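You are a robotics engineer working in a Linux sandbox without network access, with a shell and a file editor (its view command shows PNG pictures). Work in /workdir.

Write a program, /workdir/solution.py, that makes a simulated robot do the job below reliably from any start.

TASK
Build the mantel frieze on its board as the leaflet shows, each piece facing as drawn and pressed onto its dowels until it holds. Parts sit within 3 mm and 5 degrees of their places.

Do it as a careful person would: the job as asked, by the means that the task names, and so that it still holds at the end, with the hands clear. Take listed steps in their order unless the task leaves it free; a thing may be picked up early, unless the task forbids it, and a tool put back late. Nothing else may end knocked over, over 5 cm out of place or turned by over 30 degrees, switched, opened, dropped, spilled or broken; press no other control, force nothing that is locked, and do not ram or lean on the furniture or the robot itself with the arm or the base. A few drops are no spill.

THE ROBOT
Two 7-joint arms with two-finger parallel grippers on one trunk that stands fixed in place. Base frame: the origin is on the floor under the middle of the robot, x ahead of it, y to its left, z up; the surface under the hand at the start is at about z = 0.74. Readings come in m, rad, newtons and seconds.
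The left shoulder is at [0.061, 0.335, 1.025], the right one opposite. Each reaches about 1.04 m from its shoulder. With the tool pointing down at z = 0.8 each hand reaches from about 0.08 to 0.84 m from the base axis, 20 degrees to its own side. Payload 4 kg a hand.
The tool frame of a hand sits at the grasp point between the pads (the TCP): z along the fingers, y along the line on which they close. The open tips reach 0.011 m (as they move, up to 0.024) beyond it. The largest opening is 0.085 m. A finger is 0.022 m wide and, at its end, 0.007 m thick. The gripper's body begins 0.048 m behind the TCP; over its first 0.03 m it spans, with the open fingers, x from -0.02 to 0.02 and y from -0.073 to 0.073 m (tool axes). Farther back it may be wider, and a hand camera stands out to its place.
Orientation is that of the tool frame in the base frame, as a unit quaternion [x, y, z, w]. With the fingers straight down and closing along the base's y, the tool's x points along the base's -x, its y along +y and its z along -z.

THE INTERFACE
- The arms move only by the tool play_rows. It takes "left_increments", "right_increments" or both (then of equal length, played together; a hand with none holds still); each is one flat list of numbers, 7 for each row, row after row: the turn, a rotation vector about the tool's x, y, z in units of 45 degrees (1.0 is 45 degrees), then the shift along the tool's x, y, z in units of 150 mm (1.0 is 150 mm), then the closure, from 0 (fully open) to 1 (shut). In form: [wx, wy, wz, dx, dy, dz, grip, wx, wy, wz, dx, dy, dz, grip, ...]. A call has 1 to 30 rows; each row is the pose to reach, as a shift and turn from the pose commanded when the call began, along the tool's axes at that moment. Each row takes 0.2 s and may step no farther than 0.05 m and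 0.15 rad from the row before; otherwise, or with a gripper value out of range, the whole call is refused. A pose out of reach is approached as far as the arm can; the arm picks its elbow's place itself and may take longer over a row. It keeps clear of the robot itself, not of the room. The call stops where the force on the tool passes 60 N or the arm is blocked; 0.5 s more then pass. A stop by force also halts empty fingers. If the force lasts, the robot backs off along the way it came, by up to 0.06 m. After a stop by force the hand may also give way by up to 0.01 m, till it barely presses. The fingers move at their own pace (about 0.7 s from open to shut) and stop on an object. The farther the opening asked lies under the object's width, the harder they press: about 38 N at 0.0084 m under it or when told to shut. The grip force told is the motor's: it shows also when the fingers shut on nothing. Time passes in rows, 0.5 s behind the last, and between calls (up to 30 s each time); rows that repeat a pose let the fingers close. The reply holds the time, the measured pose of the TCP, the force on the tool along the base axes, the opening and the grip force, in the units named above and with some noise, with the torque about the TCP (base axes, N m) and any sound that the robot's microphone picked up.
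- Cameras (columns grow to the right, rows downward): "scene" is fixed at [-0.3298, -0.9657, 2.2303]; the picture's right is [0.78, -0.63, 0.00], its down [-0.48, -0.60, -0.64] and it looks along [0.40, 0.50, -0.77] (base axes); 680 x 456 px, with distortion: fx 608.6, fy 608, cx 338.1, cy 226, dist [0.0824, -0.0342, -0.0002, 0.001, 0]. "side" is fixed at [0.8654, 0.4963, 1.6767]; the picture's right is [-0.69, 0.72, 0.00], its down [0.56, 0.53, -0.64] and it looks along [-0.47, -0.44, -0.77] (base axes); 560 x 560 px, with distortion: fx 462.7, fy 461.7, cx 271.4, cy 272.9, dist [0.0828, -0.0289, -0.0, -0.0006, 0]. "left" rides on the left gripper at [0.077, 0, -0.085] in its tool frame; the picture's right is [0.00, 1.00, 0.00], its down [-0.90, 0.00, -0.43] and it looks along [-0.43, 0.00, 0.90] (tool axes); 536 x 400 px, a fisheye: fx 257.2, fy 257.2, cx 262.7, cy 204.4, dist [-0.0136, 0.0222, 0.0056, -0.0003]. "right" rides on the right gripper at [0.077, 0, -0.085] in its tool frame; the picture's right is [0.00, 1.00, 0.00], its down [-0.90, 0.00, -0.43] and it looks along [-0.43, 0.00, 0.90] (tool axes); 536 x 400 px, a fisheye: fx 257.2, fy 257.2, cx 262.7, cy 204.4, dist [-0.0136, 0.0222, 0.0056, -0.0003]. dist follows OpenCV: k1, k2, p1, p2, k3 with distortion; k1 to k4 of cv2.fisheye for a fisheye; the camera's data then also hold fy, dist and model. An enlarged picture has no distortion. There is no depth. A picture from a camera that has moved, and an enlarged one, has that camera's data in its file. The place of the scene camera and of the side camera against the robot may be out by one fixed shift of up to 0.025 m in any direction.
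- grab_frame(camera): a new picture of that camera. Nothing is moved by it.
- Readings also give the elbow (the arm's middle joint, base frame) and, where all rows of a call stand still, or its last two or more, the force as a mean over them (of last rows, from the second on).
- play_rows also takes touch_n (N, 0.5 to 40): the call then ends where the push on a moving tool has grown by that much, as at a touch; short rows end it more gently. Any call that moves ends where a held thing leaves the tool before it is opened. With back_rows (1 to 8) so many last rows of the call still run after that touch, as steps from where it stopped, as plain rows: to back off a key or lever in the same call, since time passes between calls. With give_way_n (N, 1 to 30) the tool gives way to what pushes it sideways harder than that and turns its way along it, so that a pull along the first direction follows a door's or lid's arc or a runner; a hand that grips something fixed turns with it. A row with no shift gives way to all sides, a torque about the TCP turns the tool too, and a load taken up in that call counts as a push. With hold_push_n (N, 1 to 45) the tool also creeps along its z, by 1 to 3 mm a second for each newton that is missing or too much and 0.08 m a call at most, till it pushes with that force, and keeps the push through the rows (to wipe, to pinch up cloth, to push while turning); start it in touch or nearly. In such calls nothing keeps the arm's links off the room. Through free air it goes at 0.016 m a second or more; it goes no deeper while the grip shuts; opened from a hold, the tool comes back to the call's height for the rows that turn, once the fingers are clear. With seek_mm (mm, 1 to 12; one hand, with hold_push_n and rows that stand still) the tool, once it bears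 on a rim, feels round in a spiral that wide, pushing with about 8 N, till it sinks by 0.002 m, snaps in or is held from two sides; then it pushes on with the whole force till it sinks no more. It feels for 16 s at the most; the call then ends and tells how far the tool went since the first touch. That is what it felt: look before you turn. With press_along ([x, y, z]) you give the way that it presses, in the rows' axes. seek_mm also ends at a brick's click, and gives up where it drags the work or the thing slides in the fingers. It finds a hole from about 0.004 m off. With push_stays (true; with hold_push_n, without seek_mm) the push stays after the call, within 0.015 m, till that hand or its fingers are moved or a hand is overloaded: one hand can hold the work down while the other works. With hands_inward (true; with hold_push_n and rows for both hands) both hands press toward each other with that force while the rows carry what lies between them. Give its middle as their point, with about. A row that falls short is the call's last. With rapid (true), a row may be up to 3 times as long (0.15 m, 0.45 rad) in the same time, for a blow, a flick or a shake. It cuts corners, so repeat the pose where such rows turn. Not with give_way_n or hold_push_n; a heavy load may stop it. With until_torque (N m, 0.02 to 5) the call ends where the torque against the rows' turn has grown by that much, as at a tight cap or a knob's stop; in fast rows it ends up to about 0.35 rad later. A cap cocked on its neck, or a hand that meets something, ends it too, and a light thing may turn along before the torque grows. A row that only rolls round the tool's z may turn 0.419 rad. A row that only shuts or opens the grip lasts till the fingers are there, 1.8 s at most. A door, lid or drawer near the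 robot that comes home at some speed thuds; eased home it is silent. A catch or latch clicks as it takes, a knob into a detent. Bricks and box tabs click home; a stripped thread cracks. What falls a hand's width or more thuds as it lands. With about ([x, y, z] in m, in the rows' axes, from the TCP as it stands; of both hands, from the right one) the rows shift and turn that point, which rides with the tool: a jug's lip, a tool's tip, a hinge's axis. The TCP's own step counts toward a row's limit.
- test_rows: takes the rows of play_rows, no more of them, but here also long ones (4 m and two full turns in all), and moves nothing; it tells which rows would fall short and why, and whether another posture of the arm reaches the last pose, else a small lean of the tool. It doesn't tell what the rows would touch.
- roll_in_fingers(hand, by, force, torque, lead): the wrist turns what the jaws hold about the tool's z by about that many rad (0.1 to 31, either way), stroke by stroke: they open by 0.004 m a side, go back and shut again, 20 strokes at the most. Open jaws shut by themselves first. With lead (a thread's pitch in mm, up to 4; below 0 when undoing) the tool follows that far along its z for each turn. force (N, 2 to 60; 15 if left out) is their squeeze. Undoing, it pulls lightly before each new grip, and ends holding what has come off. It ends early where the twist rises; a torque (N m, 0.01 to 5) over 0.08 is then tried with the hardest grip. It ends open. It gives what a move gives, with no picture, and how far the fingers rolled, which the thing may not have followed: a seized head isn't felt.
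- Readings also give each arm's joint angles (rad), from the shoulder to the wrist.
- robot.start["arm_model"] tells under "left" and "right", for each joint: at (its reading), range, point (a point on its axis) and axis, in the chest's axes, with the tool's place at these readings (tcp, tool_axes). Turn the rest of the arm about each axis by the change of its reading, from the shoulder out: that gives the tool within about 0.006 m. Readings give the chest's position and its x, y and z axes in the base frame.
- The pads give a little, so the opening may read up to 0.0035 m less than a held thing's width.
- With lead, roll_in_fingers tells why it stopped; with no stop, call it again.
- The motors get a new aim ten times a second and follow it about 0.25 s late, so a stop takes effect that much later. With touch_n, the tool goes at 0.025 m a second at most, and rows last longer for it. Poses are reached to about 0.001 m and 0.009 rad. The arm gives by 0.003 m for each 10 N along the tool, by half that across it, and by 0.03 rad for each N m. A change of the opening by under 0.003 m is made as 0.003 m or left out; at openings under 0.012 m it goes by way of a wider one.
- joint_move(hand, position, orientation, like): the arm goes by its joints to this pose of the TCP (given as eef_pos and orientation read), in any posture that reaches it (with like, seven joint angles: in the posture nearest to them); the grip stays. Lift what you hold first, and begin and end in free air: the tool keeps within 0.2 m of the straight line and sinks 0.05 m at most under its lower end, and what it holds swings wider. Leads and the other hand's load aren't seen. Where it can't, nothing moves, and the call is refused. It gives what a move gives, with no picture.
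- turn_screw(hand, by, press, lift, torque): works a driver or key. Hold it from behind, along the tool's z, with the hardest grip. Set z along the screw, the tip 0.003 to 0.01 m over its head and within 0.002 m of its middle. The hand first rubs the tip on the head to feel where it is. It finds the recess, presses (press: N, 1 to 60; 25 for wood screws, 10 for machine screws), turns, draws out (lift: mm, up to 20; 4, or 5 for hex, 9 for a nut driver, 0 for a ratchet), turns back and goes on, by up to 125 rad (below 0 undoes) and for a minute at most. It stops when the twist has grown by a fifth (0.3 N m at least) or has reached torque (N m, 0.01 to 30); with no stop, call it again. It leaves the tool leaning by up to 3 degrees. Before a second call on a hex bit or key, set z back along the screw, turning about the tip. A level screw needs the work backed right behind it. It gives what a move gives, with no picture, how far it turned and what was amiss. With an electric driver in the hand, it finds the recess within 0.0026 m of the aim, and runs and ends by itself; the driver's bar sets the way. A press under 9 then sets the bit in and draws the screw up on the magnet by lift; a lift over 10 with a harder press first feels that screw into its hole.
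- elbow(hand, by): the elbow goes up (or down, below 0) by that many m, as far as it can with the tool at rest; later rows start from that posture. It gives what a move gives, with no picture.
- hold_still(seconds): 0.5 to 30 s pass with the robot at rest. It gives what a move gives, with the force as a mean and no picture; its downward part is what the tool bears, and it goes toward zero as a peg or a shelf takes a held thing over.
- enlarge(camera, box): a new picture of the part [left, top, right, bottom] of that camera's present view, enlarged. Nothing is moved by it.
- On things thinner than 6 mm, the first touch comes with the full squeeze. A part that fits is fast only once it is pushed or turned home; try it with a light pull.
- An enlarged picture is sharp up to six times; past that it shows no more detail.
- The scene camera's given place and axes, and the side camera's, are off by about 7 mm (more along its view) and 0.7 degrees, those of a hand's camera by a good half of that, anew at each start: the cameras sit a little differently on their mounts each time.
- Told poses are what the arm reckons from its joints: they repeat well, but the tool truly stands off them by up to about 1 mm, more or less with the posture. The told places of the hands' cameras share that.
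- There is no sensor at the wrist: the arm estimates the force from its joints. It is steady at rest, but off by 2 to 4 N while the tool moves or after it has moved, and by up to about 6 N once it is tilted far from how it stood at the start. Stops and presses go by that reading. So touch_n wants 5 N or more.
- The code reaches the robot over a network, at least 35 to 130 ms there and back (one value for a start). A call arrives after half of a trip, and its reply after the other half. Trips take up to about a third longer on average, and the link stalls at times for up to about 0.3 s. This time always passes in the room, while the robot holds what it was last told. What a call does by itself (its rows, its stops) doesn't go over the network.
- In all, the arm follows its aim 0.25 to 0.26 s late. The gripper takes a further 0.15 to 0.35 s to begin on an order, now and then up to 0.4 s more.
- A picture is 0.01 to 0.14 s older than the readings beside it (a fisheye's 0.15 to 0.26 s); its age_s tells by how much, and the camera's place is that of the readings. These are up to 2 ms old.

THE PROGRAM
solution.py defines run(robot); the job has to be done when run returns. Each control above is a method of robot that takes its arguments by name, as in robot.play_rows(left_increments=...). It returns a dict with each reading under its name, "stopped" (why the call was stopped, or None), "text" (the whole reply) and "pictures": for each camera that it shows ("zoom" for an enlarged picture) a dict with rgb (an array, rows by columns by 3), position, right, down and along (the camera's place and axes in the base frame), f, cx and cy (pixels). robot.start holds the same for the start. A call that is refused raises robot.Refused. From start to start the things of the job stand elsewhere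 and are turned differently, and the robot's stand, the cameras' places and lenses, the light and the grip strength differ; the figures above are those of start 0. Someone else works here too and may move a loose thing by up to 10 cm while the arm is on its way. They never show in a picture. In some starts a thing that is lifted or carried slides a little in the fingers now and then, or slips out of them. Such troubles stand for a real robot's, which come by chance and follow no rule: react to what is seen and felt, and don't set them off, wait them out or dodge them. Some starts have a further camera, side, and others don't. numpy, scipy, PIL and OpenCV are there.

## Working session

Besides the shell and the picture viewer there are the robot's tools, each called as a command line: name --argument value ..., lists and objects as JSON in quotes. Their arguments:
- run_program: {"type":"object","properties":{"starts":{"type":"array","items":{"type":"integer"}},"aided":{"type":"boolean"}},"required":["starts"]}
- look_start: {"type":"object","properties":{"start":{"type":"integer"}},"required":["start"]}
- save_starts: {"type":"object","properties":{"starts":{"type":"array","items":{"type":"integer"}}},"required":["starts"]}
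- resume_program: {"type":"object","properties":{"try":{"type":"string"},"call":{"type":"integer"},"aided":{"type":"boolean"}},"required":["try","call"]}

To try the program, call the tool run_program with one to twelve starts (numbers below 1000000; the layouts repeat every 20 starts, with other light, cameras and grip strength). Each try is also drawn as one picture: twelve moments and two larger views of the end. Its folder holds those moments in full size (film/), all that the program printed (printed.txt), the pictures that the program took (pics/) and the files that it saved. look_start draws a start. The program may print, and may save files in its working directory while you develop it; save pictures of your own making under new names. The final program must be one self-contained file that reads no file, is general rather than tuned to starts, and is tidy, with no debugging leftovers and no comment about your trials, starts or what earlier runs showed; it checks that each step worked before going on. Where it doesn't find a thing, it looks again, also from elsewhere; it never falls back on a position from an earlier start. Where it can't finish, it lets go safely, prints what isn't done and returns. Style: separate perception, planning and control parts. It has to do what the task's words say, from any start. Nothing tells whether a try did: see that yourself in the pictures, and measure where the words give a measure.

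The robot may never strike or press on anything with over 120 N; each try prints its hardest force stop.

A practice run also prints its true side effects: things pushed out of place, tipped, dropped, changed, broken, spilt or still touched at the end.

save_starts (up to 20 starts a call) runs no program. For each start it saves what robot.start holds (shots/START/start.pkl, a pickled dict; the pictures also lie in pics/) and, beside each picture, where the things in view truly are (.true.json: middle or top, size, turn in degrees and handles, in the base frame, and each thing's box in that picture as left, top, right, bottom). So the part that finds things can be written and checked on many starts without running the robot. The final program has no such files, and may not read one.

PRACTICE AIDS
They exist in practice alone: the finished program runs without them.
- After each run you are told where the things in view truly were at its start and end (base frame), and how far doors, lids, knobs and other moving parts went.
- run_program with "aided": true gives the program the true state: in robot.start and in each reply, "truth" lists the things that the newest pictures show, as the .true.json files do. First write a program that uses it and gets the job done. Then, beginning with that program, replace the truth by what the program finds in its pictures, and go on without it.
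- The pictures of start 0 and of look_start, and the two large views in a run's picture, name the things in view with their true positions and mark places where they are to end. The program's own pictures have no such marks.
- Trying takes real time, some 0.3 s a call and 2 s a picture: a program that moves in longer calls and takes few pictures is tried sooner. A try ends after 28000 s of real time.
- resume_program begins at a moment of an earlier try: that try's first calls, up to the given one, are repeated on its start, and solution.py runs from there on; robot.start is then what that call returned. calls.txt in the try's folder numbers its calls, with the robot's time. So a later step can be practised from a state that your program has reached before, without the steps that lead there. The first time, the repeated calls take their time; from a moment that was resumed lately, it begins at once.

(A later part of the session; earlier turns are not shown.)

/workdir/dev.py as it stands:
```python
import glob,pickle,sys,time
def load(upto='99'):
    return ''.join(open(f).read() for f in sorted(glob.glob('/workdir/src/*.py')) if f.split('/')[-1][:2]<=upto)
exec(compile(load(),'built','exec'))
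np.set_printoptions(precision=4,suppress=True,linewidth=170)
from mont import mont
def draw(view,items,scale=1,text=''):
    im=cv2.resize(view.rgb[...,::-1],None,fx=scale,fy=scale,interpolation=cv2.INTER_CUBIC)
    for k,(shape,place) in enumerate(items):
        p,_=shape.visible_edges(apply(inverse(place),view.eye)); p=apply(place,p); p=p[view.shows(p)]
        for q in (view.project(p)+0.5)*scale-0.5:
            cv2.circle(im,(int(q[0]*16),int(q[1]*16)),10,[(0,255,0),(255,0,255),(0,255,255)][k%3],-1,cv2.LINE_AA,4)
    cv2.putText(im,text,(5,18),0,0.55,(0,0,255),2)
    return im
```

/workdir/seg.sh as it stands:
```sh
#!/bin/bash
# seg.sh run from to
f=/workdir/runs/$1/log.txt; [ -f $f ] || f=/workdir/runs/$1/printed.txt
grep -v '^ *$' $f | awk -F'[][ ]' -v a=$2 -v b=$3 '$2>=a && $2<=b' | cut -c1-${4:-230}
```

```bash
cd /workdir; ./seg.sh 032_start65 262 530 210
```

```text
[262 523s 381]    ! None snap
[263 525s 381]   push True right tilt 0 z0 795.6  796.5:-2,0,8 796.3:-2,-0,15 795.3:-4,-3,23
[263 525s 381] == checkpoint dark band
[268 538s 387] refresh [0, 0, 1, 4, 1, 4, 1] dark0(0.333,-0.017,-180) 0.83
[271 546s 391] profile dark0(0.333,-0.017,-180) 0.83 share 1.00
[271 546s 391] MOVE dark band right w14 tilt 8/7 to [ 0.51  -0.001  0.758] slot q [-1.03   0.311 -0.323]
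[276 561s 398] track True 0.57 0.5 1.9 0.0 -0.0 -0.0 -0.3
[280 567s 400]   picked w14.0 [ 0.7  0.2 -0.7]
[281 570s 401]    ! stopped in row 8 (right hand): the held thing left the tool; the commanded pose is now the measured one None
[281 570s 401] SETBACK the dark band slipped out of the fingers
[287 584s 408] refresh [0, 0, 0, 4, 1, 4, 1] 
[295 604s 435]   window [ 0.4439 -0.2227  0.7647] 0.75 0.419 376.7 -13.2 765.5 0.2 31.2 0.4
[295 604s 435] SEARCH [289, 293, 295] 2 (0.444, -0.223, 0.74) (0.0, -1.0, -0.0) -> dark0(0.382,-0.013,1) 0.42 ASKEW z0.775 up[-0.52  0.    0.86]
[299 627s 443] == checkpoint dark band
[299 627s 443] HANDOVER dark0(0.382,-0.013,1) 0.42 ASKEW z0.775 up[-0.52  0.    0.86] None
[301 630s 447] refresh [0, 0, 1, 4, 1, 4, 1] corn0(0.408,0.022,1) 1.83
[303 636s 450] profile corn0(0.408,0.022,1) 1.83 share 1.00
[303 636s 451] ASIDE corn0(0.408,0.022,1) 1.83 None
[308 650s 457] refresh [0, 0, 1, 4, 0, 4, 1] 
[310 654s 460] refresh [0, 0, 1, 4, 0, 4, 1] toot0(0.375,-0.262,-167) 0.15
[310 654s 461] ASIDE toot0(0.375,-0.262,-167) 0.15 ('right', array([ 0.417, -0.386,  0.74 ]), 180)
[312 661s 465] track False 0.10 -1.9 1.4 -0.1 0.0 0.0 -4.9
[312 661s 465] SETBACK the toothed strip is not where it was
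[319 676s 477] refresh [2, 0, 1, 4, 0, 4, 1] groo2(0.365,-0.179,-94) 0.06, toot0(0.399,-0.310,-171) 0.21, groo2(0.368,-0.136,-81) 0.03
[319 676s 477] SEARCH [314, 317, 319] 3 (0.375, -0.262, 0.74) (0.0, 1.0, 0.0) -> None
[319 676s 477] == checkpoint dark band
[324 695s 484] refresh [2, 0, 0, 4, 0, 4, 2] corn0(0.379,-0.012,-180) 1.03
[330 708s 510]   window [0.377  0.2029 0.7647] 0.51 0.237 387.9 -17.4 752.2 99.4 -0.5 -148.3
[330 708s 510] SEARCH [326, 328, 330] 2 (0.377, 0.203, 0.74) (-0.01, 1.0, -0.0) -> None
[354 795s 548] refresh [0, 0, 0, 4, 0, 4, 1] 
[357 809s 553] refresh [0, 0, 0, 4, 0, 4, 1] 
[366 830s 584]   window [0.6002 0.2142 0.7647] None
[366 830s 584] SEARCH [361, 363, 366] 2 (0.6, 0.214, 0.74) (0.0, 1.0, 0.0) -> None
[371 855s 591] refresh [0, 0, 0, 4, 0, 4, 1] 
[380 877s 629]   window [0.5002 0.2144 0.7647] None
[380 877s 629] SEARCH [375, 377, 380] 2 (0.5, 0.214, 0.74) (0.0, 1.0, 0.0) -> None
[385 904s 638] refresh [0, 0, 0, 4, 0, 4, 2] corn0(0.378,-0.012,-180) 1.45
[393 926s 690]   window [0.3768 0.2035 0.7647] 0.87 0.532 386.8 -13.3 781.0 -172.6 -0.8 50.2
[393 926s 690] SEARCH [389, 391, 393] 2 (0.377, 0.203, 0.74) (-0.01, 1.0, -0.0) -> dark1(0.381,-0.013,180) 0.53 ASKEW z0.772 up[-0.54 -0.01 -0.84]
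[398 956s 698] HANDOVER dark1(0.381,-0.013,-180) 0.53 ASKEW z0.772 up[-0.53 -0.   -0.85] None
[403 969s 705] refresh [0, 0, 1, 4, 0, 4, 1] corn0(0.408,0.021,1) 1.63
[406 976s 708] profile corn0(0.408,0.021,1) 1.63 share 1.00
[406 976s 710] ASIDE corn0(0.408,0.021,1) 1.63 None
[406 976s 714] DRAG dark1(0.381,-0.013,-180) 0.53 ASKEW z0.772 up[-0.53 -0.   -0.85] ('left', '374.4 -13.2 812.0 -0.0 -170.0 -0.0', '-25.7 96.6 0.0 0.0 0.0 0.0')
[411 991s 718]    ! stopped in row 4 (left hand): touch None
[413 997s 720]   dragged  809.2:-0,-2,1
[413 997s 720] == checkpoint dark band
[415 1000s 724] refresh [0, 0, 0, 4, 0, 4, 1] 
[423 1022s 763]   window [0.3553 0.2984 0.7647] 0.44 0.133 362.4 3.5 739.4 0.2 0.0 -179.8
[423 1022s 763] SEARCH [419, 421, 423] 2 (0.355, 0.298, 0.74) (-0.0, 1.0, -0.0) -> None
[447 1107s 826] refresh [0, 0, 0, 4, 0, 4, 2] corn1(0.380,-0.002,-180) 0.51
[450 1124s 832] refresh [0, 0, 0, 4, 0, 4, 2] corn1(0.381,-0.005,-180) 0.68
[455 1139s 839] profile dark1(0.378,-0.015,-179) 0.68 share 0.79
[460 1152s 844] profile dark1(0.373,-0.016,1) 0.68 share 0.80
[460 1152s 844] HANDOVER dark1(0.373,-0.016,1) 0.68 None
[465 1165s 851] refresh [0, 0, 1, 4, 0, 4, 1] corn0(0.408,0.022,1) 1.22
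[468 1172s 855] profile corn0(0.408,0.022,1) 1.22 share 1.00
[468 1172s 856] ASIDE corn0(0.408,0.022,1) 1.22 ('left', array([0.512, 0.349, 0.74 ]), 60)
[471 1179s 860] track True 0.90 -0.5 -1.9 0.1 0.0 -0.0 -0.0
[475 1186s 862]   picked w29.9 [ 1.4 -2.1 -4.1]
[477 1190s 868]   held 0.60 slide -0.0 0.0 0.2 0.0 -0.0 -0.1 | at -123.5 349.6 16.9 0.1 -0.2 60.4 | 
[479 1194s 870]   release 
[481 1197s 871] == checkpoint dark band
[485 1208s 879] refresh [0, 0, 0, 4, 0, 4, 2] corn0(0.372,0.000,1) 0.38
[490 1222s 885] profile roun2(0.379,-0.012,0) 0.38 share 0.85
[495 1235s 890] profile dark1(0.382,-0.013,0) 0.38 share 1.00
[495 1235s 917] HANDOVER dark1(0.382,-0.013,0) 0.38 ('right', 'w22/14', '524.0 -7.1 902.3 -50.5 21.7 98.1', 'holds', '-20.2 21.8 11.0 72.7 63.7 63.7', '|', '-0.0 -20.3 28.6 -114.9 114.9 22.9', 'to', '362.0 34.0
[498 1258s 924] track True 0.81 0.2 -1.9 -1.1 -0.1 0.0 0.1
[500 1261s 925]    ! stopped in row 5 (right hand): touch None
[500 1261s 925] SETBACK the fingers met something on their way to the dark band
[505 1274s 931] refresh [0, 0, 0, 4, 0, 4, 2] corn0(0.373,0.007,1) 0.52
[505 1274s 931] == checkpoint dark band
[507 1277s 934] refresh [0, 0, 0, 4, 0, 4, 2] corn0(0.372,0.009,1) 0.51
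[512 1292s 938] profile roun1(0.379,-0.002,-179) 0.51 share 0.61
[517 1304s 943] profile dark1(0.381,-0.012,-179) 0.51 share 1.00
[517 1304s 958] HANDOVER dark1(0.381,-0.012,-179) 0.51 ('left', 'w22/14', '518.1 7.4 901.8 37.1 -37.5 113.1', 'holds', '21.3 -21.8 11.0 57.1 -85.5 -85.5', '|', '0.0 22.4 35.7 123.4 -123.4 8.1', 'to', '377.0 -11
[521 1326s 965] track True 0.76 -0.4 1.2 0.3 0.6 0.0 0.0
[523 1329s 965]    ! stopped in row 5 (left hand): touch None
[523 1329s 965] SETBACK the fingers met something on their way to the dark band
[528 1343s 971] refresh [0, 0, 0, 4, 0, 4, 2] corn0(0.372,0.007,0) 0.50
[528 1343s 971] == checkpoint dark band
[530 1347s 974] refresh [0, 0, 0, 4, 0, 4, 2] corn0(0.371,-0.010,0) 0.51
```

```bash
cd /workdir && python3 rv.py 032_start65 "[289,293,295,391,393,495,498,517,521]" 1
```

```text
(no output)
```

View /workdir/v/a.png

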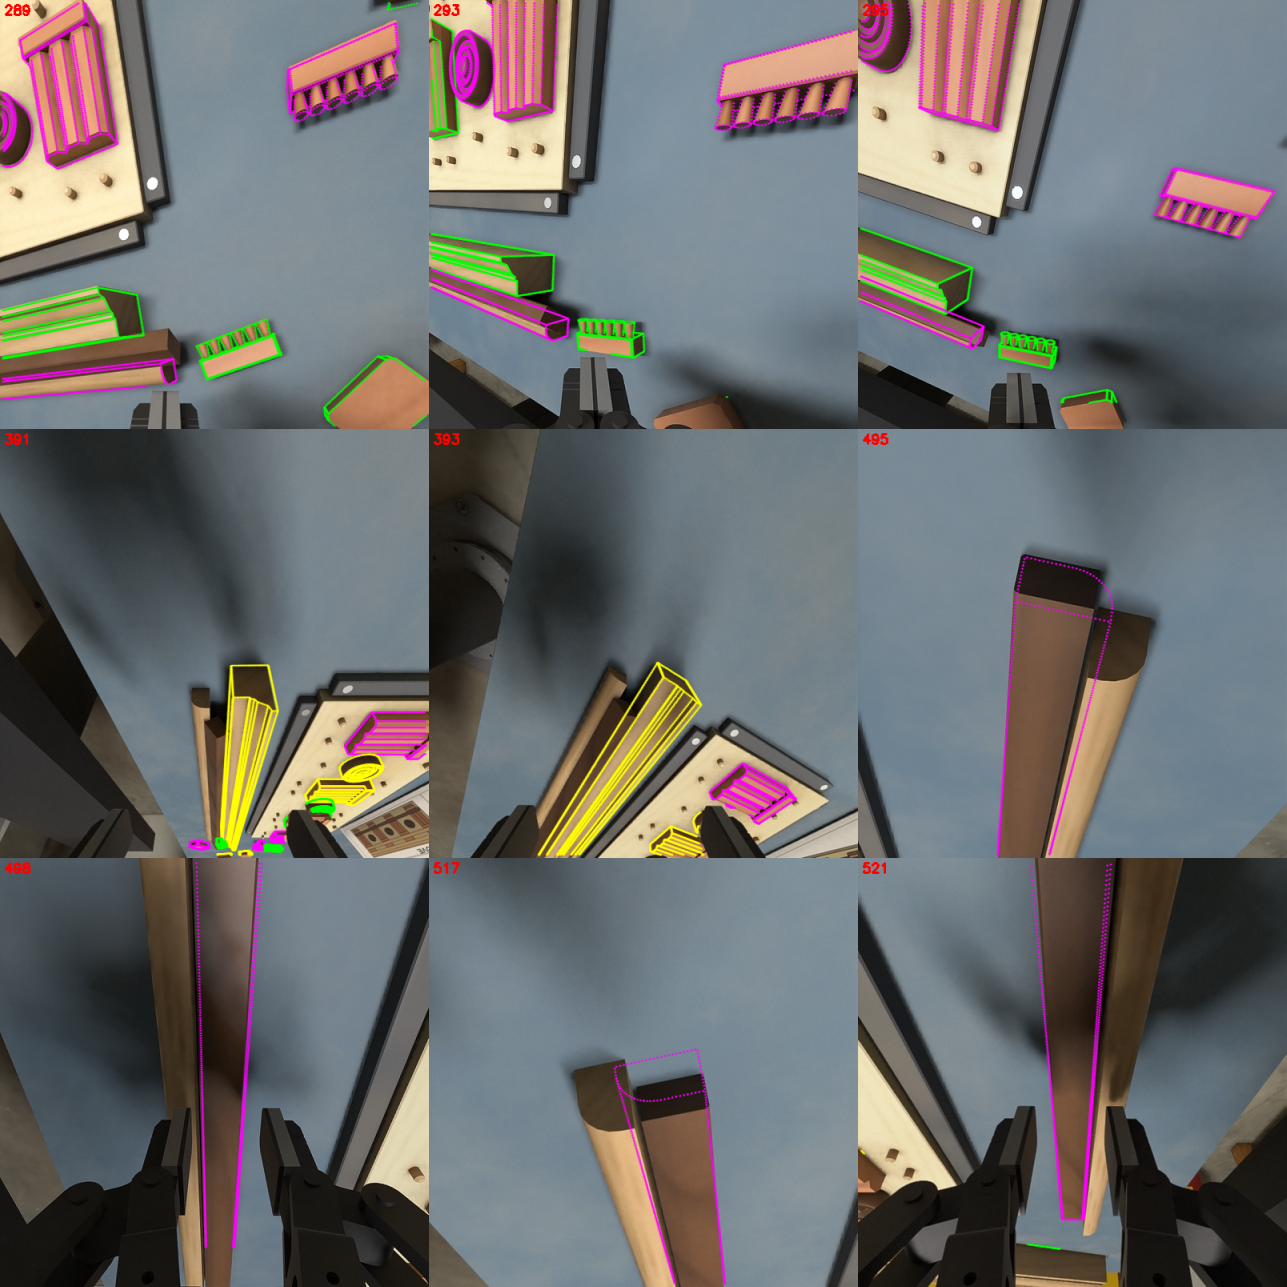

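```bash
cd /workdir && ./seg.sh 032_start65 700 880 170 | grep -v "held\|checkpoint"; python3 rv.py 032_start65 "[c for c in sorted(R) if 839<c<872][:6]"
```

```text
[700 1868s 1240] track True 0.81 -0.3 -1.9 -1.2 -0.2 -0.0 0.0
[702 1871s 1240]    ! stopped in row 5 (left hand): touch None
[702 1871s 1240] SETBACK the fingers met something on their way to the dark band
[707 1884s 1245] refresh [0, 0, 0, 4, 0, 4, 2] corn0(0.372,0.006,0) 0.52
[709 1888s 1247] refresh [0, 0, 0, 4, 0, 4, 2] corn0(0.371,0.007,1) 0.35
[714 1902s 1252] profile roun1(0.365,-0.001,1) 0.35 share 0.58
[719 1914s 1255] profile roun0(0.361,-0.000,0) 0.35 share 0.70
[746 1996s 1291] refresh [0, 0, 1, 4, 1, 4, 1] dark1(0.380,-0.013,-179) 0.68
[749 2010s 1296] refresh [0, 0, 1, 4, 1, 4, 1] dark1(0.380,-0.013,-180) 0.67
[754 2024s 1300] profile dark1(0.380,-0.013,-180) 0.67 share 1.00
[754 2024s 1300] HANDOVER dark1(0.380,-0.013,-180) 0.67 None
[759 2038s 1305] refresh [0, 0, 1, 4, 1, 4, 1] roun0(0.361,-0.000,0) 0.52
[764 2052s 1310] profile roun0(0.360,-0.000,0) 0.52 share 1.00
[764 2052s 1310] ASIDE roun0(0.360,-0.000,0) 0.52 None
[764 2052s 1312] DRAG dark1(0.380,-0.013,-180) 0.67 ('left', '386.5 -12.9 779.5 179.3 -0.0 15.7', '30.0 -0.1 0.0 0.0 0.0 0.0')
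[769 2065s 1315]    ! stopped in row 4 (left hand): touch None
[771 2069s 1317]   dragged  779.5:-2,-2,5
[776 2081s 1322] refresh [0, 0, 1, 4, 1, 4, 1] dark1(0.410,-0.013,177) 0.72
[780 2093s 1327] profile dark1(0.409,-0.013,177) 0.72 share 1.00
[780 2093s 1335] HANDOVER dark1(0.409,-0.013,177) 0.72 ('right', 'w22/14', '518.1 -7.4 901.8 -37.1 -37.5 -113.1', 'holds', '21.3 29.4 11.0 -57.1 -85.5 85.5', '|', '0.0 -1
[784 2113s 1341] track True 0.65 -0.1 -0.7 0.4 0.1 0.0 0.0
[788 2120s 1343]   picked w22.0 [-0.2  1.4 -3.3]
[796 2140s 1353]   both hold 0.014 [ 0.79 -1.4   1.85] [-0.6  -1.83  0.83]
[800 2149s 1358]    ROUTE gap [10 10 10 10 10 10 10 10 10 10 10 10 10 10 10 10 10 10 10 10 10  4 -8 10 10 10 10 10 10 10 10 10 10 10 10 10 10 10 10 10 10 10]
[806 2164s 1365]    ! stopped in row 6 (left hand): touch None
[806 2164s 1365] SETBACK something is in the way under the dark band
[807 2164s 1366]    ROUTE gap [-3  8 10 10 10 10 10 10 10]
[809 2169s 1368]    ! stopped in row 8 (left hand): touch None
[809 2169s 1368]   release 
[814 2177s 1372] refresh [0, 0, 1, 4, 1, 4, 1] dark0(0.736,0.425,-120) 0.54
[839 2253s 1404] refresh [0, 0, 1, 4, 1, 4, 1] 
[842 2270s 1409] refresh [0, 0, 1, 4, 1, 4, 1] dark0(0.736,0.425,-120) 0.81
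[845 2278s 1412] profile dark0(0.736,0.425,-120) 0.81 share 1.00
[845 2278s 1412] MOVE dark band left w14 tilt 0/0 to [ 0.51  -0.001  0.758] slot q [-0.269  0.859  0.897]
[849 2290s 1416] track True 0.53 0.4 1.9 0.9 0.0 0.0 -0.0
[853 2296s 1418]   picked w14.0 [-0.1 -0.8  0.5]
[870 2319s 1436]    ! stopped in row 3 (left hand): touch None
[873 2325s 1439]   slide STUCK  801.4:0,-1,2 801.4:-1,-1,12 801.4:-0,-1,12
[878 2326s 1444]   board rise 0.6
```

View /workdir/v/a.png

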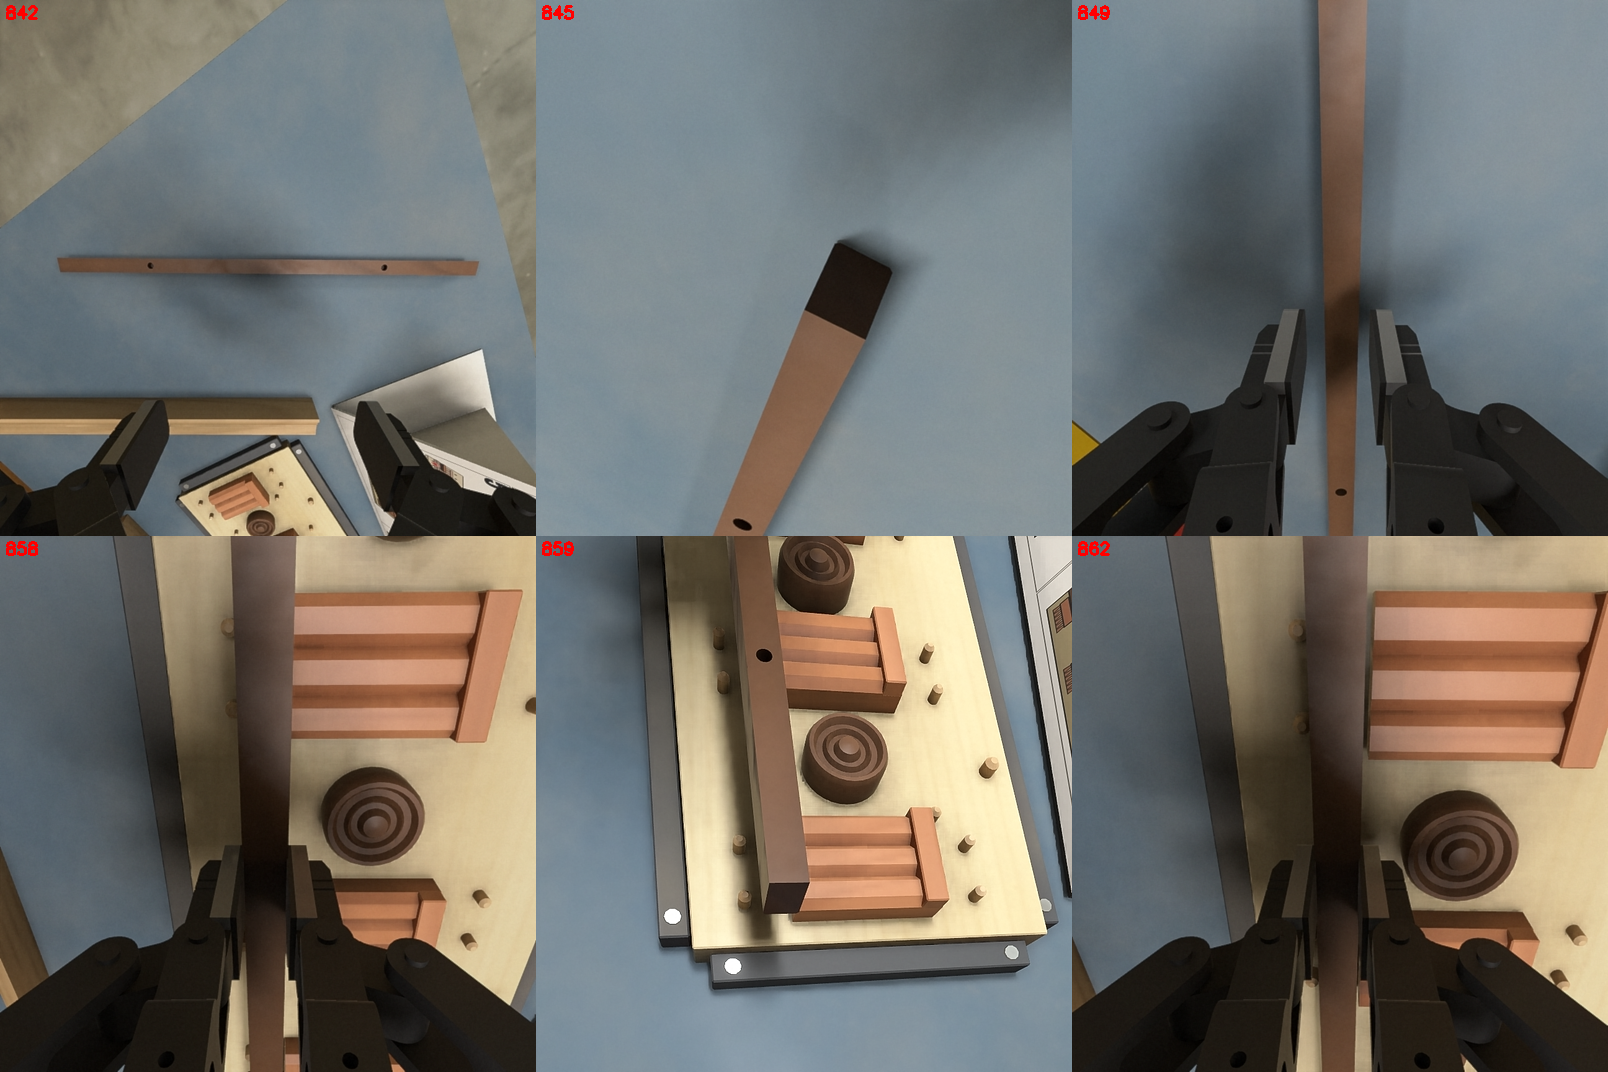

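```bash
cd /workdir; ls; wc -l src/*; cat build.sh mk.sh seg.sh
```

```text
__pycache__
ba.py
ba2.py
build.sh
data
dev.py
dims.py
dims2.py
e1.py
e2.py
e3.py
e4.py
e5.py
e6.py
e7.py
e8.py
ed1.py
hooks.py
hv.py
mk.sh
mont.py
pics
pr.sh
runs
rv.py
seg.sh
shots
sol_021.py
solution.py
src
src_bak1
src_bak2
st.py
start0
sub.py
sv.py
t1.py
t10.py
t11.py
t12.py
t13.py
t14.py
t15.py
t16.py
t17.py
t18.py
t19.py
t2.py
t20.py
t21.py
t22.py
t23.py
t24.py
t25.py
t26.py
t27.py
t28.py
t29.py
t3.py
t30.py
t31.py
t32.py
t33.py
t34.py
t35.py
t36.py
t4.py
t5.py
t6.py
t7.py
t8.py
t9.py
top.py
v
xl2.py
xl3.py
xlib.py
    20 src/00_head.py
   196 src/10_geometry.py
   208 src/20_parts.py
    95 src/25_scene.py
   131 src/30_fit.py
    78 src/32_board.py
    29 src/34_calibrate.py
   108 src/36_survey.py
   170 src/38_pieces.py
   186 src/39_fallen.py
   109 src/39z_track.py
   105 src/40_reach.py
   435 src/45_plan.py
   132 src/60_control.py
   604 src/70_job.py
  2606 total
#!/bin/bash
# build.sh [extra files]: concatenates the sources
cd /workdir; cat src/*.py "$@" > solution.py; python3 -m py_compile solution.py
#!/bin/bash
# mk.sh [run call] : development build; OPT="DROPS=0.5;STOP=4" sets options
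cd /workdir
if [ -n "$1" ]; then echo "RESUME=('$1',$2)" > /tmp/resume.py; else echo > /tmp/resume.py; fi
echo "$OPT" >> /tmp/resume.py
./build.sh hooks.py /tmp/resume.py
#!/bin/bash
# seg.sh run from to
f=/workdir/runs/$1/log.txt; [ -f $f ] || f=/workdir/runs/$1/printed.txt
grep -v '^ *$' $f | awk -F'[][ ]' -v a=$2 -v b=$3 '$2>=a && $2<=b' | cut -c1-${4:-230}
```

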